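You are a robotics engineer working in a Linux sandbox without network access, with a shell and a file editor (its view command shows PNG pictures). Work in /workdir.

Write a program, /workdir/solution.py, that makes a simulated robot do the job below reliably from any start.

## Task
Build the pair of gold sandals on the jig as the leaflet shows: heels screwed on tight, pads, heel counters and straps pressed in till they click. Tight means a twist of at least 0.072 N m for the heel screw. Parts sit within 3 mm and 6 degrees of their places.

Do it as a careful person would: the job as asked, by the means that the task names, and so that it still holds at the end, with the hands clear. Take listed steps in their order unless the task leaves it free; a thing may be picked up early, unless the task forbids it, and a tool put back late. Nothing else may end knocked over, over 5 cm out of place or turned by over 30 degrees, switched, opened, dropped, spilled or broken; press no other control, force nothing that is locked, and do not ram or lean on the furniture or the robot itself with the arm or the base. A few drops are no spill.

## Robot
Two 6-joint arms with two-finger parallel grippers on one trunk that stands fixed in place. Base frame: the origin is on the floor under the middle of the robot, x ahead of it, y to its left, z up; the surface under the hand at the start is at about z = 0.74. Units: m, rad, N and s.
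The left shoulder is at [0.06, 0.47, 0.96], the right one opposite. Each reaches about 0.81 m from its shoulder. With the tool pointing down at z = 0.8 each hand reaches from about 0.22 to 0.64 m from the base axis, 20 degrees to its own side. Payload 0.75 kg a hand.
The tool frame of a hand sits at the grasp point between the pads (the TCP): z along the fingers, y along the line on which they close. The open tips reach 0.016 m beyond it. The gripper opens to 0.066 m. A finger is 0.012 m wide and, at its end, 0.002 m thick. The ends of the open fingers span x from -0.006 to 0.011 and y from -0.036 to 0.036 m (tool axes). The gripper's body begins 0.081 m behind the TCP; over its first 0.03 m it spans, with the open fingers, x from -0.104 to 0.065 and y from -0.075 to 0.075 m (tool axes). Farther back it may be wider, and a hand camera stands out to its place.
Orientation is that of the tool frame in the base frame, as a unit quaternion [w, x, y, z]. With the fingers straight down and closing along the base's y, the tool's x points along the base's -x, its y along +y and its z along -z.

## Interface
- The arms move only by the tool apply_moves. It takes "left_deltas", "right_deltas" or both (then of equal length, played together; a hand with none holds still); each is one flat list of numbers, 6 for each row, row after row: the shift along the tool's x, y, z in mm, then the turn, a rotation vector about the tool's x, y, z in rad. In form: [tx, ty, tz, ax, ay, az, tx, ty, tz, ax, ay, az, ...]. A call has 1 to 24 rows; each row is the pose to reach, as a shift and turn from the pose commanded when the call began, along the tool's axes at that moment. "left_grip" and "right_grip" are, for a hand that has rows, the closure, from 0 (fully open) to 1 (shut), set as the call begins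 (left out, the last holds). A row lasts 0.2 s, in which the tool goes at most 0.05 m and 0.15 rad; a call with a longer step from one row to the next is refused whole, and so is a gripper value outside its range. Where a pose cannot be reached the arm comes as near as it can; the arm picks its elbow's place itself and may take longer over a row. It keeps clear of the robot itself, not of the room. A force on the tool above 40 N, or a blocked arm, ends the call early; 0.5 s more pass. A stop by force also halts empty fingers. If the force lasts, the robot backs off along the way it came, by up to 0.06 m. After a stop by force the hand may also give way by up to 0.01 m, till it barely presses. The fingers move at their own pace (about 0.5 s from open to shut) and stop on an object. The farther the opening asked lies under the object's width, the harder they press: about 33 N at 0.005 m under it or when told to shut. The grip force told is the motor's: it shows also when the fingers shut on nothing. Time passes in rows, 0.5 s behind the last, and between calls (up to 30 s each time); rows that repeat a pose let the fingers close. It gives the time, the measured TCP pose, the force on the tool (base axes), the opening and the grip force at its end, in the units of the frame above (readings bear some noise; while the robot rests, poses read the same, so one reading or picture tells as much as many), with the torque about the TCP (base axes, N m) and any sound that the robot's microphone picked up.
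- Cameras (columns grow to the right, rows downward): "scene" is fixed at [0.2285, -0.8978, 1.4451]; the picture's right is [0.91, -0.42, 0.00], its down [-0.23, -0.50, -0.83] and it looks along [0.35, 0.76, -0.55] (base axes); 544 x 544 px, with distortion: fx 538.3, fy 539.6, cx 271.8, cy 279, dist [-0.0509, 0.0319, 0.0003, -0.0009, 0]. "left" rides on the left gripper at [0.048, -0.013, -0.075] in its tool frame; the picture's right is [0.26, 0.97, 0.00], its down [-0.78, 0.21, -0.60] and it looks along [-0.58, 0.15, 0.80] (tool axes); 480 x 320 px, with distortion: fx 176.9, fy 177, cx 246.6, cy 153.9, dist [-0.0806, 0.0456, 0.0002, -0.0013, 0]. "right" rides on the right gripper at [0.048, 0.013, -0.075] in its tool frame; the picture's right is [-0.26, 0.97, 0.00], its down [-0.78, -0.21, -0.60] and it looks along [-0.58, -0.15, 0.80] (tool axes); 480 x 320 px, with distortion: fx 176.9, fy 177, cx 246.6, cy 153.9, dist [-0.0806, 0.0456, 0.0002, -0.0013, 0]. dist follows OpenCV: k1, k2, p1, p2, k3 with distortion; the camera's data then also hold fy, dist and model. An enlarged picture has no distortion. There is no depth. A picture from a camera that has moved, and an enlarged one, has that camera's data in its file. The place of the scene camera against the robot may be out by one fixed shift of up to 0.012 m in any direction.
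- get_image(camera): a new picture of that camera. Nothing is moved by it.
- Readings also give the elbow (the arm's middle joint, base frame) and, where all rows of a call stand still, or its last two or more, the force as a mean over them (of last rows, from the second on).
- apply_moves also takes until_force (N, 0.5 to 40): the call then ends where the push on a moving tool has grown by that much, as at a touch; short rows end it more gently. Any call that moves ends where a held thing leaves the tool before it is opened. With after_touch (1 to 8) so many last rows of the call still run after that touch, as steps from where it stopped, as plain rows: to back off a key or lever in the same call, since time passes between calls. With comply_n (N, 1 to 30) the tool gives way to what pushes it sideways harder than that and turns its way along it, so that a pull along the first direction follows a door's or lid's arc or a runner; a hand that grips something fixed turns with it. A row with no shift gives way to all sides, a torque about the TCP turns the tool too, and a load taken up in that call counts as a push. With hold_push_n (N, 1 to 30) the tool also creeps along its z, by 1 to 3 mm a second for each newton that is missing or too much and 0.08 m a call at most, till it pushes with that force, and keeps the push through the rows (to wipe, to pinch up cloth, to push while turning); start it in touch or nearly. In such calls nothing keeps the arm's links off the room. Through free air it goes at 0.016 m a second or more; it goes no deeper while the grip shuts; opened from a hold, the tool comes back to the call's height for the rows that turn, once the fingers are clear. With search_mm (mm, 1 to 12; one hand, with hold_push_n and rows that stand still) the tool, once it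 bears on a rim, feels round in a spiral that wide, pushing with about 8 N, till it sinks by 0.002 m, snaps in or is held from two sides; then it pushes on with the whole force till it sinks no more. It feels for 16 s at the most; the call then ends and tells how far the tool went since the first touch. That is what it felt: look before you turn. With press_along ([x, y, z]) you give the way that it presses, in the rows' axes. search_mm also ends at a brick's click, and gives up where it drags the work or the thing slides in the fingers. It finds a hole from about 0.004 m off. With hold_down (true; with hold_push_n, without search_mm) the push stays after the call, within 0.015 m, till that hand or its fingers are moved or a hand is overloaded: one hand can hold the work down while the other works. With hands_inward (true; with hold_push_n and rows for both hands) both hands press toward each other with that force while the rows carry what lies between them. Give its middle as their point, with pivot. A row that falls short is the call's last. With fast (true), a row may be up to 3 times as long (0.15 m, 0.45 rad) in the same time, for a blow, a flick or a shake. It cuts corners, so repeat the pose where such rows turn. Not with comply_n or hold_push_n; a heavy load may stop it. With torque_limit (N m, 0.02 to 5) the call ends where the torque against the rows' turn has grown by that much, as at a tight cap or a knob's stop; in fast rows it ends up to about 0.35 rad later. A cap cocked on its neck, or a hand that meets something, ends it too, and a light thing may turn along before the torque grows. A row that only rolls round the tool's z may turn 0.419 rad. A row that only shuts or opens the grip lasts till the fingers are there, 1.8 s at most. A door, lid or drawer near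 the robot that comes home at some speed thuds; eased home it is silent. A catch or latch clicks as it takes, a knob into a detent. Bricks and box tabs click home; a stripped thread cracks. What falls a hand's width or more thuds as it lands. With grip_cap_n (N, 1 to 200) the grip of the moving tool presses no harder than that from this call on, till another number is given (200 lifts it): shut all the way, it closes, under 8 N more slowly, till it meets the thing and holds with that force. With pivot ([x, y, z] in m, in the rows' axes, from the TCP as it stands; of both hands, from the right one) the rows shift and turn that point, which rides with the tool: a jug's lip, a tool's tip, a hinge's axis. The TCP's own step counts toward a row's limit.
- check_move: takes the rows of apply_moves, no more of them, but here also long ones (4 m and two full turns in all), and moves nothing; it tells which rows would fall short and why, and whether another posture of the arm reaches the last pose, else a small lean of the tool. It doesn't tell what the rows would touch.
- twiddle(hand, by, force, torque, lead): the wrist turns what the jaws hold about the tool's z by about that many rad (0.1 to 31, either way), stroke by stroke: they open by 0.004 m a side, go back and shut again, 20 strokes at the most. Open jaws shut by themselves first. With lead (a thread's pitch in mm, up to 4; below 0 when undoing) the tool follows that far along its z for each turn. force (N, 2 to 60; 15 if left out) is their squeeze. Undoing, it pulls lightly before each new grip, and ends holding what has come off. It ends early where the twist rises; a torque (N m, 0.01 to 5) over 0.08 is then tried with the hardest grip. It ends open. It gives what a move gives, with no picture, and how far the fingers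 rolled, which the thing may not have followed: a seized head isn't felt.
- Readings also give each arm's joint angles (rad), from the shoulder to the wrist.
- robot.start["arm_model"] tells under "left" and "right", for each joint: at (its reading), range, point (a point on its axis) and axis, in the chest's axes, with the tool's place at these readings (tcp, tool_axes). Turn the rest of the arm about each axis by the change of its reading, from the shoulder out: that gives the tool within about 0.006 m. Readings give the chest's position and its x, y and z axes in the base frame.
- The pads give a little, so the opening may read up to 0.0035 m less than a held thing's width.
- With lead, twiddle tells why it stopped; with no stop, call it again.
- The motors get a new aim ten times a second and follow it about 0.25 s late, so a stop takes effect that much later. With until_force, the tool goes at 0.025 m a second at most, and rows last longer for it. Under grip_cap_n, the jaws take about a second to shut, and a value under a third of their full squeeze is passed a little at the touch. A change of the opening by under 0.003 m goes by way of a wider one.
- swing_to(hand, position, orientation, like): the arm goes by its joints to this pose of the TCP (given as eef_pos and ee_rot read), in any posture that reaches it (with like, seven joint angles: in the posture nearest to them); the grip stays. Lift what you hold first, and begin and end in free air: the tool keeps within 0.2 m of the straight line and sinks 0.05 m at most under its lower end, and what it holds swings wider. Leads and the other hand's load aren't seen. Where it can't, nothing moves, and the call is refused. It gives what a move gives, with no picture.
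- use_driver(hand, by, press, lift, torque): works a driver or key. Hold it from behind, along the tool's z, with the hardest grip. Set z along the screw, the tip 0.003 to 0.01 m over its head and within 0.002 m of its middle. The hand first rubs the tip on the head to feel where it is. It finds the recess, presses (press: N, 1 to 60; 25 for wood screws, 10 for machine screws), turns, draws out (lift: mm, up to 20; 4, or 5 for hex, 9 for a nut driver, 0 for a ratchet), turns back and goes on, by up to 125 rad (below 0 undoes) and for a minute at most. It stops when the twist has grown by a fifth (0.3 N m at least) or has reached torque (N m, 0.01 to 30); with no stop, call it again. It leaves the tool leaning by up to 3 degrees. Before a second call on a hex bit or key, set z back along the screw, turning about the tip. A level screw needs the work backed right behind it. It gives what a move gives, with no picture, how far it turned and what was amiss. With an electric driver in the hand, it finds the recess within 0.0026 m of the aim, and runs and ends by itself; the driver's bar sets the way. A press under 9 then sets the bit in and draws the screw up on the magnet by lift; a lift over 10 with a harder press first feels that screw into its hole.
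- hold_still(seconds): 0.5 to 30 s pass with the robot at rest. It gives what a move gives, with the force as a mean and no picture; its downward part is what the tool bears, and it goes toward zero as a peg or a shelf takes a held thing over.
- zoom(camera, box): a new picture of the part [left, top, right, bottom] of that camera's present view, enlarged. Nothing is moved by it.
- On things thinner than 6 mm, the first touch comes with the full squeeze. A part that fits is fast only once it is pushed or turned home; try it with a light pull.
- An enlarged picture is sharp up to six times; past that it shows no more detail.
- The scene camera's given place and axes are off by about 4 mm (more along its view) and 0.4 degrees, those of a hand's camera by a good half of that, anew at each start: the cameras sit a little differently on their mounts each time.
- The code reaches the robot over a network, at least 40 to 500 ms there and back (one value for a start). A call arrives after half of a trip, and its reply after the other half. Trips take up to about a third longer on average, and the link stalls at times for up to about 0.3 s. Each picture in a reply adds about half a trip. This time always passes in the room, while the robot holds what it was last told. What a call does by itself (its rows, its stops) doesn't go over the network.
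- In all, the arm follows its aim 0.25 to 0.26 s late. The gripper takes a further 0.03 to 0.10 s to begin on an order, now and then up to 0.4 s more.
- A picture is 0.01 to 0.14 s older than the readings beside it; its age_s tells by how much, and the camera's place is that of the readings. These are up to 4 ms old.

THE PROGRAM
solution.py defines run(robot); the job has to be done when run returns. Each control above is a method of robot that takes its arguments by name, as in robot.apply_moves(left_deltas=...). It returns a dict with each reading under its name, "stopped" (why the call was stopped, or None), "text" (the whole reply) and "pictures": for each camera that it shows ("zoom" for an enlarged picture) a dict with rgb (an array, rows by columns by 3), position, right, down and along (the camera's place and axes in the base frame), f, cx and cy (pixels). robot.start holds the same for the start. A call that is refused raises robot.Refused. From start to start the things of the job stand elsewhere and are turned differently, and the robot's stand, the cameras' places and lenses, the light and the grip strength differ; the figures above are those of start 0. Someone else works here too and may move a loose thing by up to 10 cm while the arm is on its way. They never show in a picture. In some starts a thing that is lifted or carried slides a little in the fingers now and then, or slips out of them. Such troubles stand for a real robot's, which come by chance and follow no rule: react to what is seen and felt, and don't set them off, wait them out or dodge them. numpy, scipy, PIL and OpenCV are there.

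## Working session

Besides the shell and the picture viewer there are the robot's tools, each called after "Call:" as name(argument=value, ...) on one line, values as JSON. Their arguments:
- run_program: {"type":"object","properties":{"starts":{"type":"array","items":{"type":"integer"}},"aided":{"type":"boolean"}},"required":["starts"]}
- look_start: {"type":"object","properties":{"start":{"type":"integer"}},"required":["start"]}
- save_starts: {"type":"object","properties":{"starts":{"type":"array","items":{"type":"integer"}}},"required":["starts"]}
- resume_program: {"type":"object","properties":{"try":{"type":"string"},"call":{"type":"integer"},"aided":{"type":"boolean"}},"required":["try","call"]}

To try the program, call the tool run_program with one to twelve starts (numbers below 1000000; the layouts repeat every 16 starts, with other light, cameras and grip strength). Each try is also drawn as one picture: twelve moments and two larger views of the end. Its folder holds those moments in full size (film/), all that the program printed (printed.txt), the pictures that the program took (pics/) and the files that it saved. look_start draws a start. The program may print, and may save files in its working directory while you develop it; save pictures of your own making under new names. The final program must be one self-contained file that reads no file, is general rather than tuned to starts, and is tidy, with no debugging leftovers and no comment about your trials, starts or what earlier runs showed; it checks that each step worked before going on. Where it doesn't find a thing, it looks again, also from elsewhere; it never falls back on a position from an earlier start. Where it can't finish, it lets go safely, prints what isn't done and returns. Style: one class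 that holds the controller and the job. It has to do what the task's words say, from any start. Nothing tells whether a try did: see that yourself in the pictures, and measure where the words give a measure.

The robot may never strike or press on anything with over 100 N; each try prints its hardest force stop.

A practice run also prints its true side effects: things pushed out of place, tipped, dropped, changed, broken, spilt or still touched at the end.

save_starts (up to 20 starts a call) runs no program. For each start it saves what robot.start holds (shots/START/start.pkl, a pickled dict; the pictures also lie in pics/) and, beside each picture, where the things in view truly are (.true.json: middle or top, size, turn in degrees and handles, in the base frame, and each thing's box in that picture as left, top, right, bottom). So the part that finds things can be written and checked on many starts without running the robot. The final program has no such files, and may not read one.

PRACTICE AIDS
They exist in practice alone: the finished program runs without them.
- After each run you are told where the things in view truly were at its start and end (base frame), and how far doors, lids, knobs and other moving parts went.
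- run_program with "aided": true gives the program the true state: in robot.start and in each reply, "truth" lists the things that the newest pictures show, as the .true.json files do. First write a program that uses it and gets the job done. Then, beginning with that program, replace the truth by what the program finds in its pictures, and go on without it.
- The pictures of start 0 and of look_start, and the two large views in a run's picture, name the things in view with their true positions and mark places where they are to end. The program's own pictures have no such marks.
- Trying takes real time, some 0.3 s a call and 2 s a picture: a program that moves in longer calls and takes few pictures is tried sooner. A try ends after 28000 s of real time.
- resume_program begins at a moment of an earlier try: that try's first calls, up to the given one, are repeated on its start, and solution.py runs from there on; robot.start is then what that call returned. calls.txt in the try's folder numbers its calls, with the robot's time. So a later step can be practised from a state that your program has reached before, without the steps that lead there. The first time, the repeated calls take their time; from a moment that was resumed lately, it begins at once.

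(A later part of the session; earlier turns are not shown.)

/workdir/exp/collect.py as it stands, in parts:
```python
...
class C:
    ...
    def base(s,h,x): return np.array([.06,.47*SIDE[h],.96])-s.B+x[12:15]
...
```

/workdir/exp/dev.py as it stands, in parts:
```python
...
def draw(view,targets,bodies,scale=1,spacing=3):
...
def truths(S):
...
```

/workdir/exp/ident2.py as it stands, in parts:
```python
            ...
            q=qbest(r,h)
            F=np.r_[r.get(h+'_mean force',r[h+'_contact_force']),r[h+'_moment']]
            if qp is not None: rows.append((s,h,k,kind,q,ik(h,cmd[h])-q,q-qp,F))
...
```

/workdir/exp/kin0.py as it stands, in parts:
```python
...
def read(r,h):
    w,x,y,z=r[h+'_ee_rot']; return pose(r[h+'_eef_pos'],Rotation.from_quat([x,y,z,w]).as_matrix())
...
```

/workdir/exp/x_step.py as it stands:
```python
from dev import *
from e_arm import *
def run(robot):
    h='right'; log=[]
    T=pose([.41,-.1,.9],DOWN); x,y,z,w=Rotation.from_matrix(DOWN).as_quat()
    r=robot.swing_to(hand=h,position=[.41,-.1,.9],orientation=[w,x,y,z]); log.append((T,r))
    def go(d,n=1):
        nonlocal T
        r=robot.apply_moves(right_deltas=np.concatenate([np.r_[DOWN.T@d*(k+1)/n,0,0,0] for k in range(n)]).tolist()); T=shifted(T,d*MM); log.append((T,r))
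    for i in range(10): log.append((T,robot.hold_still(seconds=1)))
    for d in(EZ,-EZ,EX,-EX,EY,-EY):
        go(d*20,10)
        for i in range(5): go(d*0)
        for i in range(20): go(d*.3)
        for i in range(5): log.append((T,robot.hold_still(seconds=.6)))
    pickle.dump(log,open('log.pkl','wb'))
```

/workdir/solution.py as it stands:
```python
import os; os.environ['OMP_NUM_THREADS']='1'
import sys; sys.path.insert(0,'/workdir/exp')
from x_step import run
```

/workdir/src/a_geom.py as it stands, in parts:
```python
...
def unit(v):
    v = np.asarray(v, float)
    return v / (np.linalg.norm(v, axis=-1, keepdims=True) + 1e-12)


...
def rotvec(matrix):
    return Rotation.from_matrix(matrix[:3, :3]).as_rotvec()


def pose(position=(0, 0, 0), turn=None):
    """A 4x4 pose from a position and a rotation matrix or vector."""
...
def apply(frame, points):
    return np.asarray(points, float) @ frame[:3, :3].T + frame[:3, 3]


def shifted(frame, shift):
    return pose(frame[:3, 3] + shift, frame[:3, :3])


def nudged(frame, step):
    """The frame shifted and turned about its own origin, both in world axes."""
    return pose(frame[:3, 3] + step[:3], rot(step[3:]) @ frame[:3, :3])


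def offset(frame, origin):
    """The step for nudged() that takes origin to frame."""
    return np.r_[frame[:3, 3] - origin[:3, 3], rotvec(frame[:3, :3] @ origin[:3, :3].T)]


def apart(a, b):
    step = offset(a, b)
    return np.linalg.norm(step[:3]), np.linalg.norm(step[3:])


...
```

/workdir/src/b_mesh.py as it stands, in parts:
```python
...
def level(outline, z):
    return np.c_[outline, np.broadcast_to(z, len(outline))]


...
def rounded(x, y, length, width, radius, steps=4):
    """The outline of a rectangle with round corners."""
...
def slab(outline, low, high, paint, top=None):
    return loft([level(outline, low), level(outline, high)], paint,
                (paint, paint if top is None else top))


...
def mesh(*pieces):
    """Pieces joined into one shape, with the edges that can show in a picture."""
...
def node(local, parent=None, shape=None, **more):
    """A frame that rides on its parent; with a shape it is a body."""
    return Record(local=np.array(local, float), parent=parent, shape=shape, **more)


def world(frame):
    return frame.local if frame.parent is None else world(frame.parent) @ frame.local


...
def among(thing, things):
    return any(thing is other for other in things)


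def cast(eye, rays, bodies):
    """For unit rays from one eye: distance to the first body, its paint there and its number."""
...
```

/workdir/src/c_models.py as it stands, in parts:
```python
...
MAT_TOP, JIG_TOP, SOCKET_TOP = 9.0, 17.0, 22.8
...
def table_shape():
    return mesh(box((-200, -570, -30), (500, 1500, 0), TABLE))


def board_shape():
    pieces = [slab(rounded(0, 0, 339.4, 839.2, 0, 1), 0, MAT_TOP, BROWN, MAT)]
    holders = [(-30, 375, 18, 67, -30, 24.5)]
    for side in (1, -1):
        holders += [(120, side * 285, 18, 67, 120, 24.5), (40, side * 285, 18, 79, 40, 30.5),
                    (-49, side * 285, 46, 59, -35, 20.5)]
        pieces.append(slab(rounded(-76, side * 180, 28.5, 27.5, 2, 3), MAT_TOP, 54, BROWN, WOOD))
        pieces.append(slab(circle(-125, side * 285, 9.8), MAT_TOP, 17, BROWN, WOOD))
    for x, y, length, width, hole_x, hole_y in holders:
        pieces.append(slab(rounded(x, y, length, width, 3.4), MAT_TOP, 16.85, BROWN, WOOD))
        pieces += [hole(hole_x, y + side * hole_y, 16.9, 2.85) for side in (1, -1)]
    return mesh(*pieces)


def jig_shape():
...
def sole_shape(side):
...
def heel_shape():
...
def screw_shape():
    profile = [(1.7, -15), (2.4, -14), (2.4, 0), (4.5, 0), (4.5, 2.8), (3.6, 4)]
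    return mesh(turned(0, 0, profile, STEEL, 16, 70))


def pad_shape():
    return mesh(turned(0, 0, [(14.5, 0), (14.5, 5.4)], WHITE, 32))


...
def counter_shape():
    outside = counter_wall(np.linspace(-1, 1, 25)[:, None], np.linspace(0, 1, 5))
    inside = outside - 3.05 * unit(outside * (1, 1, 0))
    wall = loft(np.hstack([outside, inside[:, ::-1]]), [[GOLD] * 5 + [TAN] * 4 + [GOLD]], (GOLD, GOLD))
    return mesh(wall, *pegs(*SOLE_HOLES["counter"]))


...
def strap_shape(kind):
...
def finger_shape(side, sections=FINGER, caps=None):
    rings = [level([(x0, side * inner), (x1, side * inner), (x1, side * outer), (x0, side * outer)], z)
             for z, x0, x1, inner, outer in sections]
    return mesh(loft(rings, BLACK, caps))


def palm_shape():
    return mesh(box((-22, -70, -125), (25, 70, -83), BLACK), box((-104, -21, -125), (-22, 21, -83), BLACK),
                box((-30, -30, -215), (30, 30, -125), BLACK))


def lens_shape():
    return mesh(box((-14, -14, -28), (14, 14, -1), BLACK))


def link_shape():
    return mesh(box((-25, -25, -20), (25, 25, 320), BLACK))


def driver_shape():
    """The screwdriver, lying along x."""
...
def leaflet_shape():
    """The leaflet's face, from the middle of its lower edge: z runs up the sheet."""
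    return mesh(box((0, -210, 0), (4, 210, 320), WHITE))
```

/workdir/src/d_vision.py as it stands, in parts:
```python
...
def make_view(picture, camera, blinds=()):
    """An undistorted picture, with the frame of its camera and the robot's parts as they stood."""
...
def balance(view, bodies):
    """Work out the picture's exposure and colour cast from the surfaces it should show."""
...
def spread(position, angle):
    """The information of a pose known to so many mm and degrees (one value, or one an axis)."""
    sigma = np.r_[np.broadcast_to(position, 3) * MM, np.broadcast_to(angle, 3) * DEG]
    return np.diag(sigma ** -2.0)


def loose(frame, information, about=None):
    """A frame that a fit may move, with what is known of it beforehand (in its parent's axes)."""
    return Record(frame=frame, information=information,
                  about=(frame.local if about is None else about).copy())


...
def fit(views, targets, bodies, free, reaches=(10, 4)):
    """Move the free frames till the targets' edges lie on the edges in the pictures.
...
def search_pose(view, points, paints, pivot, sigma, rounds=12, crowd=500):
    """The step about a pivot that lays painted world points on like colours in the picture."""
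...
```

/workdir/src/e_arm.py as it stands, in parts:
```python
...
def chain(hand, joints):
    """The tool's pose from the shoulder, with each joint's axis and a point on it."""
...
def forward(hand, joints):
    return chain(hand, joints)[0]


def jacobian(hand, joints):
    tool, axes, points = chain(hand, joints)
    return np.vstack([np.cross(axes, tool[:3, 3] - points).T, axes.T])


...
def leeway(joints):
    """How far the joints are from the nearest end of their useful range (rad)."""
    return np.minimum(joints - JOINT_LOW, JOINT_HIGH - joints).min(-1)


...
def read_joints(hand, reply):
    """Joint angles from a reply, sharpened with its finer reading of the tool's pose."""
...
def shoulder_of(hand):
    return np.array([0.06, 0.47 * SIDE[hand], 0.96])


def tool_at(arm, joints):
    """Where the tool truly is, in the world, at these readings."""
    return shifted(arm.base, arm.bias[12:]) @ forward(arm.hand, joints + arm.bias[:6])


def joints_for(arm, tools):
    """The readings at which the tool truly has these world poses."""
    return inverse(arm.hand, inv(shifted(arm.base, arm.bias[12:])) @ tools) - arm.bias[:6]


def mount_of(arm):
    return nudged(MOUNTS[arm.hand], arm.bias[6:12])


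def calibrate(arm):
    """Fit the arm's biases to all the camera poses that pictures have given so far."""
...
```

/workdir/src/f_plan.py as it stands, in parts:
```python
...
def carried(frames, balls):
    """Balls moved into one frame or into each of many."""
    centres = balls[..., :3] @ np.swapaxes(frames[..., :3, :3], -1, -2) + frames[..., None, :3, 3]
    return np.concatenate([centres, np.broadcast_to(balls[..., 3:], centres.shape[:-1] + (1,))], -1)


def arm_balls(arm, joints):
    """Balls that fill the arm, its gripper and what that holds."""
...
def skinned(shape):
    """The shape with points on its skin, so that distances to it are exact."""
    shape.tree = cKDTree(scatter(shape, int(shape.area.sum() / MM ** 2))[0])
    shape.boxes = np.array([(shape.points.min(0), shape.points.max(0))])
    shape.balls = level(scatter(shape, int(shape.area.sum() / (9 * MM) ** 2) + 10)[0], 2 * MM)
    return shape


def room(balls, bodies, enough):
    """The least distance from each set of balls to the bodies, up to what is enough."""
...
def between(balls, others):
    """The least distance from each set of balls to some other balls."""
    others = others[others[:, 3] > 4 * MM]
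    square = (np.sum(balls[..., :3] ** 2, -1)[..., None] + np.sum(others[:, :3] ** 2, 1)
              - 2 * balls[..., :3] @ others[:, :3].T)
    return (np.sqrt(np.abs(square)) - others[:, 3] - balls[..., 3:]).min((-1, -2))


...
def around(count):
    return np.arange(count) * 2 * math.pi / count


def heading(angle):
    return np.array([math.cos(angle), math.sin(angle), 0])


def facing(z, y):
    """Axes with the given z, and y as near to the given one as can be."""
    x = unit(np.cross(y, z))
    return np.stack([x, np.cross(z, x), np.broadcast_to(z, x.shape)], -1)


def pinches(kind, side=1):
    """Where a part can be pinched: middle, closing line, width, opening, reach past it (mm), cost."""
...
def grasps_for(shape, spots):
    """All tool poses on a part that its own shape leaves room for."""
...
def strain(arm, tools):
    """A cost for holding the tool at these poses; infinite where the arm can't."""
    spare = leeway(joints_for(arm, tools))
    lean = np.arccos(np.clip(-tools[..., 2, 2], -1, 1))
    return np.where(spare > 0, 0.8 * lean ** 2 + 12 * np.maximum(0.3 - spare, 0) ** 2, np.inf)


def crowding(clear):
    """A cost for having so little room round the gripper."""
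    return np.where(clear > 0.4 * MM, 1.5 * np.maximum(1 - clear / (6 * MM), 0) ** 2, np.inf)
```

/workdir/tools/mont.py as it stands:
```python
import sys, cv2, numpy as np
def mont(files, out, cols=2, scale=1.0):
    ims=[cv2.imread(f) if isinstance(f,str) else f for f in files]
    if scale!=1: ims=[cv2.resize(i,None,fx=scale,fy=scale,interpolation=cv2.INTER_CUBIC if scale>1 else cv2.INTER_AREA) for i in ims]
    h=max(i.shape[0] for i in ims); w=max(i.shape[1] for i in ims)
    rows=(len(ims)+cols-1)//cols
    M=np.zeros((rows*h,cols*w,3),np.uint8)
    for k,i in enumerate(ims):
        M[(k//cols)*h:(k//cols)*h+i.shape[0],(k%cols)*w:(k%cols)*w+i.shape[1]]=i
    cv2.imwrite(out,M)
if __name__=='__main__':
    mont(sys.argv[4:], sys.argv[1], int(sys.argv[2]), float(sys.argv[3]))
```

View /workdir/tmp/a.png

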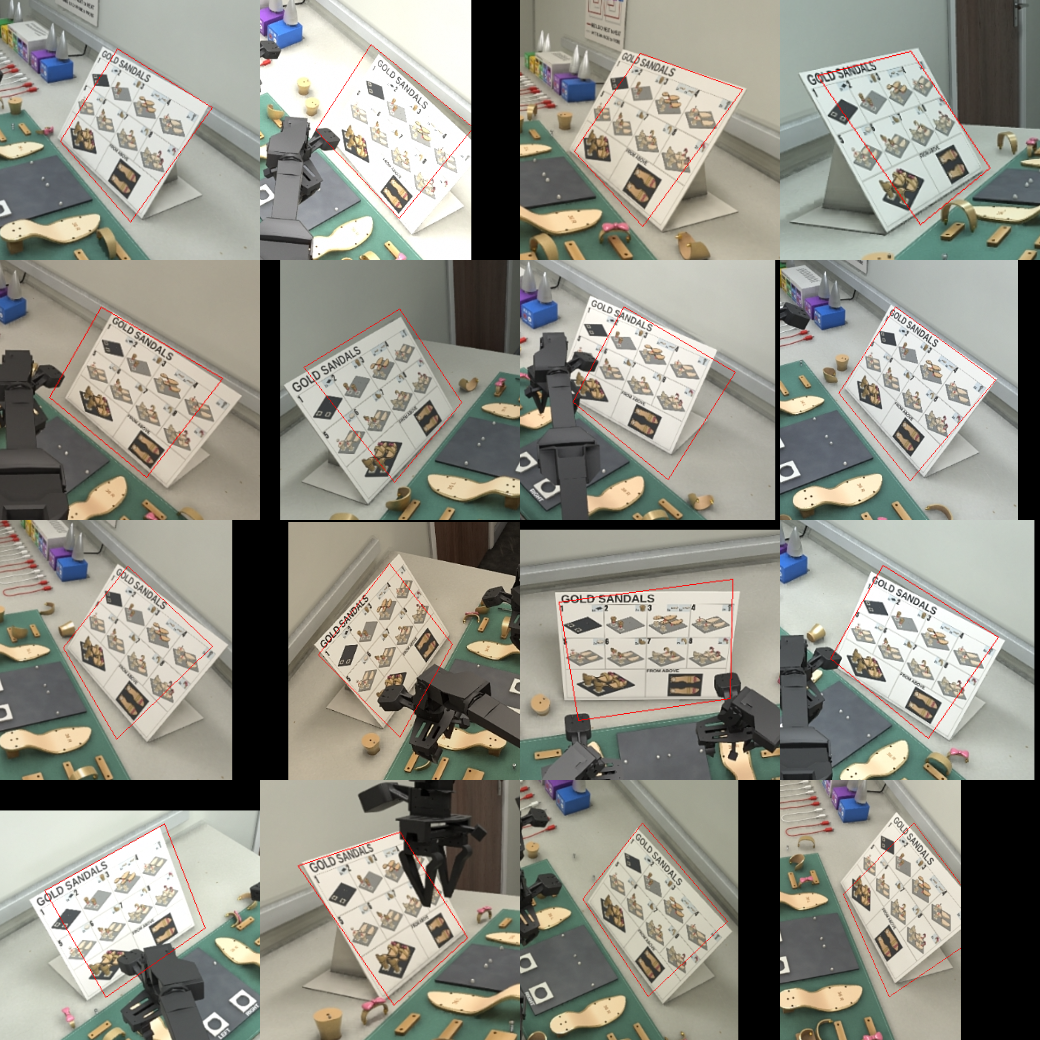

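```bash
cd /workdir && python - <<'E'
s=open('/workdir/src/c_models.py').read()
s=s.replace('''    """The leaflet's face, from the middle of its lower edge: z runs up the sheet."""
    return mesh(box((0, -210, 0), (4, 210, 320), WHITE))''','''    """The space left to the leaflet, from the middle of its lower edge: z runs up the sheet."""
    return mesh(box((0, -240, 0), (60, 240, 340), ANY))''')
s=s.replace("def board_shape():\n    pieces = [slab(rounded(0, 0, 339.4, 839.2, 0, 1), 0, MAT_TOP, BROWN, MAT)]","def board_shape():\n    pieces = [slab(rounded(0, 0, 339.4, 839.2, 0, 1), 0, MAT_TOP, BROWN, MAT)]")
open('/workdir/src/c_models.py','w').write(s)
E
cat > src/j_core.py <<'E'


# ---------------------------------------------------------------- the controller and the job

def make_arm(hand):
    return Record(hand=hand, base=pose(shoulder_of(hand)), bias=np.zeros(15), sightings=[],
                  joints=None, aim=None, gap=WIDEST, held=None, slack=np.zeros((2, 6)))


def make_kinds():
    """For each kind of part: its shape, its grasps and the turns that leave it looking the same."""
    kinds = {}
    for name, shape, fold in (("heel", heel_shape(), 1), ("left sole", sole_shape(1), 1),
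                              ("right sole", sole_shape(-1), 1), ("screw", screw_shape(), 24),
                              ("pad", pad_shape(), 24), ("counter", counter_shape(), 1),
                              ("wide", strap_shape("wide"), 2), ("bow", strap_shape("bow"), 2)):
        spots = pinches(name.split()[-1], SIDE.get(name.split()[0]))
        kinds[name] = Record(name=name, shape=skinned(shape), grasps=grasps_for(shape, spots),
                             turns=np.array([pose(turn=EZ * angle) for angle in around(fold)]))
    return kinds


class Cobbler:
    """Builds the pair of sandals."""

    def __init__(self, robot):
        self.robot = robot
        self.arms = {hand: make_arm(hand) for hand in HANDS}
        self.kinds = make_kinds()
        self.table = node(np.eye(4), shape=table_shape())
        self.board = node(np.eye(4), shape=board_shape())
        self.jig = node(np.eye(4), shape=jig_shape())
        self.fixed = [self.table, self.board, self.jig,
                      node(pose((0, -0.378, 0.024)), shape=driver_shape()),
                      node(pose((0.2, 0, 0), EY * 35 * DEG), shape=leaflet_shape())]
        self.limbs = Record(fingers=[finger_shape(side) for side in (1, -1)], palm=palm_shape(),
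                            lens=lens_shape(), link=link_shape())
        self.parts = []
        self.clicks = 0
        self.note(robot.start)
        for arm in self.arms.values():
            arm.aim = arm.joints + lag(arm.hand, arm.joints)[0]

    def add_part(self, name, frame):
        kind = self.kinds[name]
        self.parts.append(node(frame, shape=kind.shape, kind=kind, fitted=False))
        return self.parts[-1]

    def bodies(self, *but):
        return [body for body in self.fixed + self.parts if not among(body, but)]

    def other(self, arm):
        return self.arms[OTHER[arm.hand]]

    # ------------------------------------------------------------ moving

    def note(self, reply):
        """Take in the readings of a reply."""
        for arm in self.arms.values():
            arm.joints, arm.gap = read_joints(arm.hand, reply), reply[arm.hand + "_finger_gap"]
            if arm.held is not None:
                arm.held.parent.local = tool_at(arm, arm.joints)
        self.clicks += "click" in reply["text"]
        return reply

    def send(self, arm, aims, gap=None, **options):
        """Command a run of joint angles, one for each row."""
        poses = [forward(arm.hand, arm.aim)]
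        for before, aim in zip([arm.aim] + list(aims), aims):
            shift, turn = apart(forward(arm.hand, aim), poses[-1])
            cuts = int(max(shift / 0.047, turn / 0.142)) + 1
            poses += [forward(arm.hand, joints) for joints in np.linspace(before, aim, cuts + 1)[1:]]
        if gap is not None:
            options[arm.hand + "_grip"] = float(np.clip(1 - gap / WIDEST, 0, 1))
        for first in range(0, len(poses) - 1, 24):
            rows = inv(poses[first]) @ poses[first + 1:first + 25]
            options[arm.hand + "_deltas"] = [float(v) for row in rows for v in (*row[:3, 3] / MM, *rotvec(row))]
            reply = self.note(self.robot.apply_moves(**options))
            if reply["stopped"]:
                arm.aim = arm.joints + lag(arm.hand, arm.joints)[0]
                return reply
        arm.aim = aims[-1]
        return reply

    def swing(self, arm, joints):
        """Go by the joints through free air. This also makes the commanded pose known again."""
        aim = joints + lag(arm.hand, joints)[0]
        tool = shifted(forward(arm.hand, aim), shoulder_of(arm.hand))
        x, y, z, w = Rotation.from_matrix(tool[:3, :3]).as_quat().tolist()
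        self.note(self.robot.swing_to(hand=arm.hand, position=tool[:3, 3].tolist(),
                                      orientation=[w, x, y, z], like=np.insert(aim, 2, 0).tolist()))
        arm.aim = aim

    def follow(self, arm, path, pace, gap=None):
        """Take the joints along a path, leading each by its sag and friction; pace is m a row."""
        path = np.vstack([arm.joints, path])
        tools = [forward(arm.hand, joints) for joints in path]
        strides = np.array([apart(a, b) for a, b in zip(tools, tools[1:])]) / (pace, min(8 * pace, 0.125))
        gone = np.r_[0, np.cumsum(strides.max(1) + 1e-9)]
        speeds = np.r_[0.5, np.ones(int(gone[-1])), 0.5, 0.25] if gone[-1] > 1 else np.ones(1)
        marks = np.r_[0, np.cumsum(speeds)] * gone[-1] / speeds.sum()
        rows = np.array([np.interp(marks, gone, column) for column in path.T]).T
        aims, way = [], np.zeros(6)
        for before, joints in zip(rows, rows[1:]):
            way = np.clip(way + (joints - before) / 0.0006, -1, 1)
            sag, friction = lag(arm.hand, joints)
            middle = joints + sag + arm.slack.mean(0)
            aims.append(middle + way * (friction + (arm.slack[1] - arm.slack[0]) / 2))
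        reply = self.send(arm, aims + [aims[-1], middle], gap)
        short = path[-1] - arm.joints
        if np.abs(short).max() < 0.015:
            for k, sign in enumerate((-1, 1)):
                arm.slack[k] = np.clip(arm.slack[k] + 0.5 * short * (way == sign), -0.012, 0.012)
        return reply

    def line(self, arm, start, goal):
        """Joints along the straight line between two tool poses."""
        step = offset(goal, start)
        count = int(np.linalg.norm(step * (1, 1, 1, 0.2, 0.2, 0.2)) / 0.008) + 2
        return joints_for(arm, np.array([nudged(start, step * k) for k in np.linspace(0, 1, count)]))

    def glide(self, arm, goal, pace=0.01, gap=None):
        return self.follow(arm, self.line(arm, tool_at(arm, arm.joints), goal)[1:], pace, gap)

    def settle(self, arm, goal, within, points=(TIP,), tries=6):
        """Correct the tool till these points of it are within so many mm (level, height) of their goal."""
        for _ in range(tries):
            wrong = (apply(tool_at(arm, arm.joints), points) - apply(goal, points)) / MM
            if np.hypot(*wrong.T[:2]).max() < within[0] and np.abs(wrong[:, 2]).max() < within[1]:
                return True
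            self.glide(arm, goal, 0.004)
        return False

    def grip(self, arm, gap, **options):
        return self.send(arm, [arm.aim] * 2, gap, **options)

    def clearance(self, arm, path, enough):
        """The least room that the arm has, along a path of joints, from things and from the other arm."""
        balls = np.array([arm_balls(arm, joints) for joints in path])
        other = self.other(arm)
        return (room(balls, self.bodies(arm.held), enough).min(),
                between(balls, arm_balls(other, other.joints)).min())

    def raised(self, arm, joints, height):
        """The joints with the tool lifted to a height, and drawn in where the arm is stretched."""
        tool = tool_at(arm, joints)
        rise = max(height - tool[2, 3], 0)
        inward = unit((arm.base[:3, 3] - tool[:3, 3]) * (1, 1, 0))
        options = joints_for(arm, np.array([shifted(tool, rise * (EZ + k * inward)) for k in (0, 0.3, 0.7)]))
        return np.clip(options[np.argmax(np.minimum(leeway(options), 0.05))], JOINT_LOW - 0.1, JOINT_HIGH + 0.1)

    def route(self, arm, goal):
        """The lowest way to these joints that is clear, and how near it comes to the other arm."""
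        wanted = min(self.clearance(arm, [arm.joints, goal], 0.025)[0] - 3 * MM, 0.02)
        ways = []
        for height in (0, 0.11, 0.15, 0.19, 0.24, 0.3):
            corners = [arm.joints, self.raised(arm, arm.joints, height), self.raised(arm, goal, height), goal]
            path = np.vstack([np.linspace(a, b, 2 + int(np.abs((b - a) * (5, 5, 4, 2, 2, 1)).max() / 0.15))[1:]
                              for a, b in zip(corners, corners[1:])])
            things, other = self.clearance(arm, path, 0.025)
            ways.append((things, other, path))
            if things > wanted:
                break
        return max(ways, key=lambda way: way[0])[1:]

    def travel(self, arm, goal, gap=None):
        """Go through free air to a tool pose; the other arm makes way if it has to."""
        other, path = self.route(arm, joints_for(arm, goal))
        if other < 0.035:
            self.park(self.other(arm))
        return self.follow(arm, path, 0.04 if arm.held is None else 0.025, gap)

    def park(self, arm):
        self.follow(arm, self.route(arm, np.array([-0.3, -0.3, 1.6, 0, 1.75, 0]))[1], 0.04)
E
cat > src/k_see.py <<'E'

    # ------------------------------------------------------------ looking

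    def blinds(self, arm, joints):
        """The arm's parts, as things that block a view."""
        tool = tool_at(arm, joints)
        shoulder, _, elbow, wrist = apply(shifted(arm.base, arm.bias[12:]),
                                          chain(arm.hand, joints + arm.bias[:6])[2][:4])
        return ([node(tool @ pose(EY * side * arm.gap / 2), shape=shape)
                 for side, shape in zip((1, -1), self.limbs.fingers)]
                + [node(tool, shape=self.limbs.palm), node(tool @ mount_of(arm), shape=self.limbs.lens)]
                + [node(pose(a, facing(unit(b - a), EY + 0.1 * EX)), shape=self.limbs.link)
                   for a, b in ((shoulder, elbow), (elbow, wrist))])

    def snap(self, arm, point=None, radius=0.0):
        """A picture from a hand's camera: all of it, or enlarged round a point."""
        camera = tool_at(arm, arm.joints) @ mount_of(arm)
        lens = self.robot.start["pictures"][arm.hand]
        size = np.array(lens["rgb"].shape[1::-1])
        middle = half = size / 2
        if point is not None:
            seen = apply(inv(camera), point)
            scale = lens["f"] / max(seen[2], 0.02)
            half = half * np.clip(radius * scale / half[1], 1 / 6, 1)
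            middle = np.clip(seen[:2] * scale * 0.985 + (lens["cx"], lens["cy"]), half, size - half)
        box = [int(v) for v in np.round(np.r_[middle - half, middle + half])]
        picture = self.robot.zoom(camera=arm.hand, box=box)["pictures"]["zoom"]
        view = make_view(picture, node(camera), [b for a in self.arms.values() for b in self.blinds(a, a.joints)])
        balance(view, self.bodies())
        return view

    def survey(self, arm):
        """A whole picture, from which the arm also learns how far out its readings are."""
        view = self.snap(arm)
        known = len(arm.sightings)
        if known < 2:
            grid = np.stack(np.meshgrid(np.arange(-0.195, 0.2, 0.012), np.arange(-0.47, 0.47, 0.012)), -1)
            rays = unit(level(grid.reshape(-1, 2), 0) - 5 * EZ)
            depth, paint, _ = cast(5 * EZ, rays, self.bodies())
            plain = np.isin(paint, (TABLE, MAT, JIG, WHITE, WOOD, CREAM))
            pivot = tool_at(arm, arm.joints)[:3, 3]
            step = search_pose(view, 5 * EZ + rays[plain] * depth[plain, None], paint[plain], pivot,
                               [0.01] * 3 + [0.05] * 3, crowd=300)[0]
            view.camera.local = inv(nudged(pose(pivot), step) @ pose(-pivot)) @ view.camera.local
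            balance(view, self.bodies())
        marks = [self.board, self.jig] + [p for p in self.parts if p.kind.name.endswith("sole") and not p.parent]
        result = fit([view], marks, self.bodies(), [loose(view.camera, spread(10, 3) if known < 4 else spread(2, 0.6))],
                     (10, 5, 4) if known < 4 else (5, 4))
        if result.found.sum() > 200:
            doubt = 4 * result.covariance[0] + np.linalg.inv(spread(0.3, 0.08))
            arm.sightings.append((arm.joints, view.camera.local, np.linalg.inv(doubt)))
            calibrate(arm)
        return view

    def viewpoint(self, arm, points, liking, subject=None):
        """The best tool pose from which the camera sees these points, or None.

        liking(towards, distance) is the cost of looking from each direction and distance.
        """
        points = np.reshape(points, (-1, 3))
        azimuth, height, distance, roll = (v.ravel() for v in np.meshgrid(
            around(24), np.arange(15, 90, 14) * DEG, (0.16, 0.2, 0.25, 0.31, 0.38, 0.46), around(16)))
        towards = np.c_[np.cos(azimuth) * np.cos(height), np.sin(azimuth) * np.cos(height), np.sin(height)]
        cameras = np.tile(np.eye(4), (len(roll), 1, 1))
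        cameras[:, :3, 3] = points.mean(0) + towards * distance[:, None]
        cameras[:, :3, :3] = (facing(-towards, -EZ) @ Rotation.from_rotvec(np.outer(roll, EZ)).as_matrix()
                              @ rot(-0.35 * EX))
        tools = cameras @ inv(mount_of(arm))
        joints = joints_for(arm, tools)
        cost = liking(towards, distance) + 0.25 * np.abs(joints - arm.joints).max(1)
        good = np.flatnonzero((leeway(joints) > 0.08) & (tools[:, 2, 3] > 0.06) & (cost < np.inf))
        other, best = self.other(arm), (np.inf, None)
        around_it = self.bodies(subject) + self.blinds(other, other.joints)
        for k in good[np.argsort(cost[good])][:400]:
            if cost[k] > best[0]:
                break
            things, arms = self.clearance(arm, [joints[k]], 0.03)
            if things > 0.025 and arms > 0.045:
                eye = cameras[k, :3, 3]
                depth = cast(eye, unit(points - eye), around_it + self.blinds(arm, joints[k])[:2])[0]
                hidden = np.mean(depth < np.linalg.norm(points - eye, axis=1) - 3 * MM)
                best = min(best, (cost[k] + 4 * hidden, tools[k]), key=lambda option: option[0])
        return best[1]
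E
cat > src/l_job.py <<'E'

    # ------------------------------------------------------------ handling

    def effort(self, arm, part, frames, exact=False):
        """For each pose of a part and each grasp, the cost of having the hand on it there."""
        grasps = part.kind.grasps
        tools = frames[:, None] @ grasps.tools
        cost = np.maximum(strain(arm, tools), strain(arm, tools @ pose(-0.04 * EZ)))
        for row, frame, these in zip(cost, frames, tools):
            some = np.flatnonzero(row < np.inf)
            if exact:
                balls = carried(frame, grasps.balls[some])
                back = level(these[some, :3, 2], 0)[:, None]
                clear = np.min([room(balls - k * back, self.bodies(part), 6 * MM) for k in (0, 0.015, 0.04)], 0)
            else:
                lowest = (grasps.balls[some, :, :3] @ frame[2, :3] - grasps.balls[some, :, 3]).min(1)
                clear = lowest - (part.shape.points @ frame[2, :3]).min()
            row[some] += crowding(clear)
        return cost
E
cat > tools/build.py <<'E'
import glob,sys
out=''
for f in sorted(glob.glob('/workdir/src/[a-z]_*.py')):
    t=''.join(l for l in open(f) if '# DEV' not in l)
    body=t.strip('\n')
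    out+=('' if not out else '\n\n' if body.startswith('    ') else '\n\n\n')+body
open('/workdir/exp/built.py','w').write(out+'\n')
if len(sys.argv)>1:
    open('/workdir/solution.py','w').write(out+'\n' if sys.argv[1]=='final' else "import os; os.environ['OMP_NUM_THREADS']='1'\nimport sys; sys.path.insert(0,'/workdir/exp')\nfrom %s import run\n"%sys.argv[1])
E
cat > exp/lab.py <<'E'
import os; os.environ['OMP_NUM_THREADS']='1'
from dev import *
from built import *
import built
cv2.setNumThreads(1)
NAMES={'block heel':'heel','heel counter':'counter','wide strap':'wide','bow strap':'bow','heel screw':'screw','heel pad':'pad','left sandal sole':'left sole','right sandal sole':'right sole'}
class Spy:
    def __init__(s,robot): s.r=robot; s.start=robot.start; s.Refused=robot.Refused; s.n=0; s.log=[]
    def __getattr__(s,k):
        def f(**a):
            s.n+=1; r=getattr(s.r,k)(**a)
            if 'truth' in r: s.truth=r['truth']
            if k!='zoom':
                s.last=r; s.log.append((s.n,k,a,{x:y for x,y in r.items() if x not in('pictures','truth')}))
                odd=[l for l in r['text'].split('\n') if not l.startswith(('left','right','clock','chest'))]
                if odd or r['stopped']: print('   #%d %s:'%(s.n,k),' | '.join(odd)[:330])
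            return r
        return f
class Fake:
    Refused=ValueError
    def __init__(s,S): s.start=pickle.load(open(f'/workdir/shots/{S}/start.pkl','rb'))
class Lab(Cobbler):
    def __init__(s,robot):
        super().__init__(Spy(robot)); s.ims=[]
    def save(s,tag,**extra):
        class P(pickle.Pickler):
            def persistent_id(_,o): return ids.get(id(o))
        ids={id(v):k for k,v in s.shared().items()}
        P(open('ck_%s.pkl'%tag,'wb')).dump(({k:v for k,v in s.__dict__.items() if k not in('robot','kinds','limbs','ims','fixed','table','board','jig')},s.robot.n,s.robot.start['pictures'],extra)); print('CK',tag,'call',s.robot.n)
    def shared(s):
        d={}
        for n,k in s.kinds.items(): d['k'+n]=k; d['s'+n]=k.shape
        for i,b in enumerate(s.fixed): d['f%d'%i]=b
        for i,b in enumerate(s.limbs.fingers+[s.limbs.palm,s.limbs.lens,s.limbs.link]): d['l%d'%i]=b
        return d
    def load(s,f,note=True):
        class U(pickle.Unpickler):
            def persistent_load(_,k): return s.shared()[k]
        d,s.robot.n,s.robot.start['pictures'],extra=U(open(f,'rb')).load(); s.__dict__.update(d)
        if note: s.note(s.robot.start)
        return extra
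    def from_truth(s,S):
        B,T=truths(S); s.B=B
        for a in s.arms.values(): a.base=pose(shoulder_of(a.hand)-B)
        for t in T:
            if t['name'] in NAMES:
                n=NAMES[t['name']]; R=rot(EZ*(t['yaw']+90)*DEG)@rot(-EY*t['tilt']*DEG); F=pose(t['centre']-B-R@s.kinds[n].shape.middle,R)
                if 'sole' in n: F=pose((-.076,SIDE[n.split()[0]]*.18,.009))
                if n=='pad': F[2,3]=.0175
                s.add_part(n,F)
    def tr(s,name): return [(((t['centre']-s.B)*1e3).round().astype(int).tolist(),t['yaw'],t['tilt']) for t in s.robot.truth if NAMES.get(t['name'])==name]
    def show(s,view,targets=()): s.ims.append(draw(view,targets,s.bodies(),spacing=5))
    def dump(s,cols=3,scale=.75):
        if s.ims: mont(s.ims,'/workdir/tmp/a.png',cols,scale)
        pickle.dump(s.robot.log,open('log.pkl','wb'))
E
cat > exp/x1.py <<'E'
from lab import *
class X(Lab):
    def boot(s,S):
        s.from_truth(S)
        for a in s.arms.values(): s.survey(a)
        for a in s.arms.values(): s.swing(a,a.joints)
        for h in ('right','left'):
            a=s.arms[h]; k=SIDE[h]
            for y,az,el in((.3,3.14,1.2),(.15,k*2.2,1.),(.25,k*1.2,1.1),(.3,0,1.2),(.3,-k*1.5,1.1),(.0,k*2.,.6),(.05,k*2.6,1.2)):
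                d=np.r_[heading(az)[:2]*np.cos(el),np.sin(el)]
                s.travel(a,s.viewpoint(a,(0,k*y,.02),lambda t,r:-10*t@d+abs(r-.25)*20)); s.survey(a)
            print(h,len(a.sightings),a.bias*1e3,a.slack*1e3)
    def best(s,part,goal,mask=0,hands=HANDS):
        g=part.kind.grasps; opts=[]
        for h in hands:
            a=s.arms[h]; c=s.effort(a,part,world(part)[None],True)+g.costs+mask; G=goal@part.kind.turns
            c=c+s.effort(a,part,G,True); k,i=np.unravel_index(np.argmin(c),c.shape); opts.append((c[k,i],h,i,G[k]))
        c,h,i,G=min(opts,key=lambda o:o[0]); print('best',part.kind.name,h,'cost %.2f'%c,'w',g.widths[i],'z',g.tools[i][:3,2],'y',g.tools[i][:3,1]); assert c<99
        return s.arms[h],i,G
    def mid(s,p): return apply(world(p),p.shape.middle)
    def refit(s,views,parts,sp=(3,6),reaches=(16,8,4),marks=()):
        old=[world(p) for p in parts]
        r=fit(views,list(parts)+list(marks),s.bodies(),[loose(p,spread(*sp)) for p in parts]+[loose(v.camera,spread(.3,.06)) for v in views],reaches)
        for k,p in enumerate(parts): print('  fit',p.kind.name,'share %.2f'%r.share[k],'moved',offset(world(p),old[k])*np.repeat([1e3,1/DEG],3),'sd',np.sqrt(np.diag(r.covariance[k]))[:3]*1e3)
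        return r
    def take(s,a,p,i):
        g=p.kind.grasps; views=[]
        s.travel(a,s.viewpoint(a,s.mid(p),lambda t,r:abs(t[:,2]-.6)*5+r*10,p)); views.append(s.snap(a,s.mid(p),p.shape.radius+.01))
        s.travel(a,world(p)@g.tools[i]@pose(-.045*EZ),g.openings[i]); views.append(s.snap(a,s.mid(p),p.shape.radius+.01))
        s.refit(views,[p]); T=world(p)@g.tools[i]
        s.glide(a,T@pose(-.015*EZ)); s.glide(a,shifted(T,EZ*.001),.004); s.settle(a,T,(.7,.7)); r=s.grip(a,0); r=s.grip(a,0)
        print('  gap %.1f of %.1f'%(a.gap*1e3,g.widths[i]*1e3),r[a.hand+'_finger_force'],'err',offset(tool_at(a,a.joints),T)*1e3)
        s.attach(a,p); a.opening=g.openings[i]; s.glide(a,shifted(T,EZ*.04))
    def attach(s,a,p): T=tool_at(a,a.joints); p.local=inv(T)@world(p); p.parent=node(T); a.held=p
    def release(s,a,back=.045):
        p=a.held; p.local=world(p); p.parent=None; a.held=None; s.grip(a,a.opening)
        if back: s.glide(a,tool_at(a,a.joints)@pose(-back*EZ))
    def hover(s,a,G,up,marks,rad=.04,at=None):
        p=a.held; b=s.other(a); at=G[:3,3] if at is None else at
        s.travel(a,shifted(G,EZ*(up+.025))@inv(p.local)); s.glide(a,shifted(G,EZ*up)@inv(p.local))
        own=unit((tool_at(a,a.joints)@mount_of(a))[:3,3]-at)
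        s.travel(b,s.viewpoint(b,at+np.array([[0,0,.006],[0,0,up],[0,.02,up],[0,-.02,up]]),lambda t,r:abs(t[:,2]-.45)*5+r*6+3*(t@own)**2,p),WIDEST)
        views=[s.snap(x,at+EZ*(up+rad*.4),rad) for x in(a,b)]; s.refit(views,[p],marks=marks)
        for v in views: s.show(v,[p]+marks)
    def push(s,a,F,point=None,at=None,n=4):
        q=a.joints if at is None else joints_for(a,at); T=tool_at(a,q); lever=(apply(T,TIP) if point is None else point)-T[:3,3]
        tau=jacobian(a.hand,q+a.bias[:6]).T@np.r_[F,np.cross(lever,F)]; sag,fr=lag(a.hand,q)
        return s.send(a,list(np.linspace(a.aim,q+sag+a.slack.mean(0)+tau/STIFFNESS,n+1)[1:]))
    def where(s,a,G,tag=''):
        r=s.robot.last; print('  ',tag,'off',offset(world(a.held),G)*np.repeat([1e3,1/DEG],3),'F',r[a.hand+'_contact_force'],'gap %.1f'%(a.gap*1e3))
    def find(s,n,k=0): return sorted([p for p in s.parts if p.kind.name==n and not p.fitted],key=lambda p:-world(p)[1,3])[k]
def run(robot):
    s=X(robot)
    try:
        s.boot(6); s.save('boot')
        for side in(1,):
            p=s.find('heel',1); a,i,G=s.best(p,pose((-.076,.055*side,.017))); s.take(a,p,i); s.hover(a,G,.014,[s.jig],.05); s.save('heel')
            n=s.robot.n; print(s.settle(a,shifted(G,EZ*.0075)@inv(p.local),(.4,.7),[p.local[:3,3]],12),s.robot.n-n); s.where(a,G)
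            s.glide(a,shifted(G,-EZ*.001)@inv(p.local),.003); s.where(a,G); s.push(a,-EZ*5); s.where(a,G); s.push(a,EZ*0); s.where(a,G)
            s.release(a); views=[s.snap(x,s.mid(p),.045) for x in s.arms.values()]; s.refit(views,[p],marks=[s.jig]); print(s.tr('heel'),offset(world(p),G)*1e3); p.fitted=True
            for v in views: s.show(v,[p])
        s.save('heeled')
    finally: s.dump()
E
python tools/build.py x1 && cd exp && python - <<'E'
from x1 import *
t=time.time(); s=X(Fake(6)); s.from_truth(6); print(time.time()-t)
a=s.arms['left']; T=s.viewpoint(a,(0,.3,.02),lambda t,r:-10*t[:,2]+abs(r-.25)*20); print(time.time()-t)
print(s.route(a,joints_for(a,T))[0],time.time()-t)
s.best(s.find('heel',1),pose((-.076,.055,.017))); print(time.time()-t)
E
```

```text
0.9689192771911621
0.982539176940918
0.22733168775851617 0.989875316619873
best heel left cost 0.00 w 0.047 z [ 0. -0. -1.] y [ 0.  1. -0.]
1.1878299713134766
```

Call:
run_program(starts=[6], aided=true)

```text
start 6: the program ran to its end; ended at 105 s after 59 calls; force stops 0; side effects: none; picture: runs/010_start6/film.png
truly, at the start (base frame, m): block heel middle [0.339, 0.504, 0.765], turned -179.0 degrees; left sandal sole middle [0.405, 0.22, 0.775], turned -90.0 degrees; block heel middle [0.483, 0.546, 0.765], turned -64.0 degrees; right sandal sole middle [0.405, -0.14, 0.775], turned -90.0 degrees; heel screw middle [0.266, 0.382, 0.758], turned -14.0 degrees; heel pad middle [0.265, 0.325, 0.761], turned -90.0 degrees; heel counter middle [0.565, 0.545, 0.76], turned -173.0 degrees; wide strap middle [0.362, 0.415, 0.773], turned 53.0 degrees; bow strap middle [0.51, 0.379, 0.769], turned 127.0 degrees; heel screw middle [0.395, 0.349, 0.758], turned 162.0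 degrees; heel pad middle [0.265, -0.245, 0.761], turned -90.0 degrees; heel counter middle [0.582, -0.271, 0.761], turned 153.0 degrees; wide strap middle [0.445, -0.257, 0.773], turned 158.0 degrees; bow strap middle [0.347, -0.296, 0.769], turned -178.0 degrees; sandal jig middle [0.405, 0.04, 0.756], turned -90.0 degrees; sandal kit board middle [0.39, 0.04, 0.767], turned -90.0 degrees
truly, at the end (base frame, m): block heel middle [0.312, 0.095, 0.782], turned -90.0 degrees; left sandal sole middle [0.405, 0.22, 0.775], turned -90.0 degrees; block heel middle [0.483, 0.546, 0.765], turned -64.0 degrees; right sandal sole middle [0.405, -0.14, 0.775], turned -90.0 degrees; heel screw middle [0.266, 0.382, 0.758], turned -14.0 degrees; heel pad middle [0.265, 0.325, 0.761], turned -90.0 degrees; heel counter middle [0.565, 0.545, 0.76], turned -173.0 degrees; wide strap middle [0.362, 0.415, 0.773], turned 53.0 degrees; bow strap middle [0.51, 0.379, 0.769], turned 127.0 degrees; heel screw middle [0.395, 0.349, 0.758], turned 162.0 degrees; heel pad middle [0.265, -0.245, 0.761], turned -90.0 degrees; heel counter middle [0.582, -0.271, 0.761], turned 153.0 degrees; wide strap middle [0.445, -0.257, 0.773], turned 158.0 degrees; bow strap middle [0.347, -0.296, 0.769], turned -178.0 degrees; sandal jig middle [0.405, 0.04, 0.756], turned -90.0 degrees; sandal kit board middle [0.39, 0.04, 0.767], turned -90.0 degrees
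right 8 [-11.13  -5.11   2.8   37.06 -33.94   1.18  -0.68   0.63   1.04   4.91   2.17  -0.15  -6.3   -1.8   -0.3 ] [[ 0.02  2.48 -6.02 -2.81  0.17 -0.5 ]
 [ 0.49  4.74  3.03  1.74 -0.54  1.69]]
left 8 [-0.48 -2.67  5.1   6.1  24.24  7.37  0.36  0.38 -2.41  1.09  4.05 -0.12  6.16  0.51  0.05] [[-0.24 -0.83 -3.   -0.6  -1.9  -2.79]
 [ 0.97  3.22  2.28  4.42  0.49  2.82]]
CK boot call 32
best heel left cost 0.00 w 0.047 z [ 0. -0. -1.] y [ 0.  1. -0.]
  fit heel share 0.98 moved [-0.25  0.19 -0.4   0.01  0.06  0.01] sd [0.26 0.25 0.24]
  gap 45.0 of 47.0 33.5 err [-0.04 -0.37  0.36 -0.89  1.66 -1.43]
  fit heel share 0.92 moved [-0.14 -0.65  0.49 -0.2  -0.06  0.04] sd [0.08 0.1  0.06]
CK heel call 51
True 1
    off [-0.1  -0.02  7.35 -0.   -0.02  0.21] F [-0.7, 1.4, -2.3] gap 45.0
    off [-0.27 -0.59  0.13 -0.24  0.05 -0.35] F [-1.3, 2.1, 1.3] gap 45.0
    off [-0.14 -0.8  -0.15 -0.27  0.06 -0.34] F [-2.2, 2.0, 9.4] gap 45.0
    off [-0.21 -0.42  0.23 -0.24  0.16 -0.37] F [-1.8, 1.7, -2.4] gap 45.0
  fit heel share 1.00 moved [-0.62  0.64 -0.14  0.28 -0.15  0.24] sd [0.11 0.11 0.07]
[([-78, 55, 42], -90.0, 0), ([93, 506, 25], -64.0, 0)] [-0.83  0.22  0.09  0.69  0.15 -2.35]
CK heeled call 59
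```

```bash
cd /workdir
cat > exp/x2.py <<'E'
from x1 import *
def run(robot):
    s=X(robot); s.load('/workdir/runs/010_start6/ck_heeled.pkl')
    try:
        heel=[p for p in s.parts if p.fitted][0]; H=world(heel)
        p=sole=s.find('left sole'); a,i,G=s.best(p,pose((*H[:2,3],.017))); s.take(a,p,i); s.hover(a,G,.014,[s.jig,heel],.06,apply(G,(.014,0,.04))); s.save('sole')
        pts=apply(p.local,[(.014,0,.045),(.146,0,0)])
        n=s.robot.n; print(s.settle(a,shifted(G,EZ*.007)@inv(p.local),(.5,.7),pts,12),s.robot.n-n); s.where(a,G)
        s.glide(a,shifted(G,-EZ*.001)@inv(p.local),.003); s.where(a,G); s.push(a,-EZ*5); s.where(a,G); s.push(a,EZ*0); s.where(a,G)
        s.release(a); views=[s.snap(x,apply(G,(.04,0,.04)),.08) for x in s.arms.values()]; s.refit(views,[p,heel],marks=[s.jig]); print(s.tr('left sole'),offset(world(p),G)*1e3); p.fitted=True
        for v in views: s.show(v,[p])
        s.save('soled')
        p=s.find('screw',1); a,i,G=s.best(p,world(sole)@pose(EZ*.053),10*(1+p.kind.grasps.tools[:,2,2])); s.take(a,p,i); s.hover(a,G,.02,[sole],.025); s.save('screw',G=G)
        pts=apply(p.local,[(0,0,-.015)])
        n=s.robot.n; print(s.settle(a,shifted(G,EZ*.0165)@inv(p.local),(.4,.7),pts,12),s.robot.n-n); s.where(a,G)
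        for z in(12,8,4,0): s.glide(a,shifted(G,EZ*z*MM)@inv(p.local),.003); s.where(a,G)
        s.push(a,-EZ*4); s.where(a,G); s.push(a,EZ*0); s.where(a,G); s.save('screwin',G=G)
    finally: s.dump()
E
python tools/build.py x2
```

```text
(no output)
```

Call:
resume_program(try="010_start6", call=59, aided=true)

```text
start 6: the program crashed; ended at 366 s after 68 calls; force stops 0; side effects: none; picture: runs/011_start6/film.png
truly, at the start (base frame, m): block heel middle [0.339, 0.504, 0.765], turned -179.0 degrees; left sandal sole middle [0.405, 0.22, 0.775], turned -90.0 degrees; block heel middle [0.483, 0.546, 0.765], turned -64.0 degrees; right sandal sole middle [0.405, -0.14, 0.775], turned -90.0 degrees; heel screw middle [0.266, 0.382, 0.758], turned -14.0 degrees; heel pad middle [0.265, 0.325, 0.761], turned -90.0 degrees; heel counter middle [0.565, 0.545, 0.76], turned -173.0 degrees; wide strap middle [0.362, 0.415, 0.773], turned 53.0 degrees; bow strap middle [0.51, 0.379, 0.769], turned 127.0 degrees; heel screw middle [0.395, 0.349, 0.758], turned 162.0 degrees; heel pad middle [0.265, -0.245, 0.761], turned -90.0 degrees; heel counter middle [0.582, -0.271, 0.761], turned 153.0 degrees; wide strap middle [0.445, -0.257, 0.773], turned 158.0 degrees; bow strap middle [0.347, -0.296, 0.769], turned -178.0 degrees; sandal jig middle [0.405, 0.04, 0.756], turned -90.0 degrees; sandal kit board middle [0.39, 0.04, 0.767], turned -90.0 degrees
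truly, at the end (base frame, m): block heel middle [0.312, 0.095, 0.782], turned -90.0 degrees; left sandal sole middle [0.309, 0.327, 0.781], turned 81.0 degrees; block heel middle [0.483, 0.546, 0.765], turned -64.0 degrees; right sandal sole middle [0.405, -0.14, 0.775], turned -90.0 degrees; heel screw middle [0.266, 0.382, 0.758], turned -14.0 degrees; heel pad middle [0.267, 0.325, 0.764], turned -88.0 degrees; heel counter middle [0.565, 0.545, 0.76], turned -173.0 degrees; wide strap middle [0.372, 0.401, 0.757], turned 45.0 degrees; bow strap middle [0.526, 0.391, 0.756], turned 127.0 degrees; heel screw middle [0.395, 0.349, 0.758], turned 162.0 degrees; heel counter middle [0.582, -0.271, 0.761], turned 153.0 degrees; wide strap middle [0.445, -0.257, 0.773], turned 158.0 degrees; bow strap middle [0.347, -0.296, 0.769], turned -178.0 degrees; sandal jig middle [0.405, 0.04, 0.756], turned -90.0 degrees; sandal kit board middle [0.39, 0.04, 0.767], turned -90.0 degrees; cross screwdriver middle [0.39, -0.338, 0.764], turned 0.0 degrees
best left sole left cost 0.06 w 0.048781507578473764 z [-0.2  -0.01 -0.98] y [ 0.03 -1.   -0.  ]
  fit left sole share 0.96 moved [-0.34  0.58  0.09  0.21  0.04  0.01] sd [0.3  0.39 0.3 ]
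  gap 52.5 of 48.8 33.2 err [ 0.18  0.17  0.41  1.19  0.44 -0.04]
  fit left sole share 0.00 moved [0. 0. 0. 0. 0. 0.] sd [3. 3. 3.]
CK sole call 76
False 41
    off [151.5   81.35  -5.22  13.45  -6.25  82.45] F [-5.3, 2.3, -1.7] gap 49.2
    off [150.92  83.28 -12.07  13.61  -6.22  82.65] F [-3.3, 3.0, -1.9] gap 49.2
    off [ 78.88 237.34  -6.95  30.16 -10.82 164.45] F [6.7, -3.8, -4.0] gap 49.2
   #123 apply_moves: stops so far: 1 | stopped in row 6 (left hand): the arm was blocked; the commanded pose is now the measured one
    off [  73.01  233.94   13.64  -24.66   11.73 -174.19] F [3.0, 2.3, 0.7] gap 49.5
   #124 apply_moves: stops so far: 1
   #125 apply_moves: stops so far: 1
  fit left sole share 0.35 moved [ -8.31  -0.73   7.88   7.03 -16.77  -5.17] sd [0.42 0.64 0.27]
  fit heel share 0.97 moved [ 0.31  0.13 -0.09  0.15  0.01 -1.26] sd [0.21 0.59 0.35]
[([-81, 287, 41], 81.0, 23)] [   64.7    233.22    21.53    34.32   399.07 -3104.85]
CK soled call 127
best screw left cost inf w 0.009000000000000001 z [ 0. -1.  0.] y [1. 0. 0.]
Traceback (most recent call last):
  File "/workdir/exp/x2.py", line 13, in run
    p=s.find('screw',1); a,i,G=s.best(p,world(sole)@pose(EZ*.053),10*(1+p.kind.grasps.tools[:,2,2])); s.take(a,p,i); s.hover(a,G,.02,[sole],.025); s.save('screw',G=G)
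                               ~~~~~~^^^^^^^^^^^^^^^^^^^^^^^^^^^^^^^^^^^^^^^^^^^^^^^^^^^^^^^^^^^^^^^
  File "/workdir/exp/x1.py", line 18, in best
    c,h,i,G=min(opts,key=lambda o:o[0]); print('best',part.kind.name,h,'cost %.2f'%c,'w',g.widths[i],'z',g.tools[i][:3,2],'y',g.tools[i][:3,1]); assert c<99
                                                                                                                                                        ^^^^
AssertionError
```

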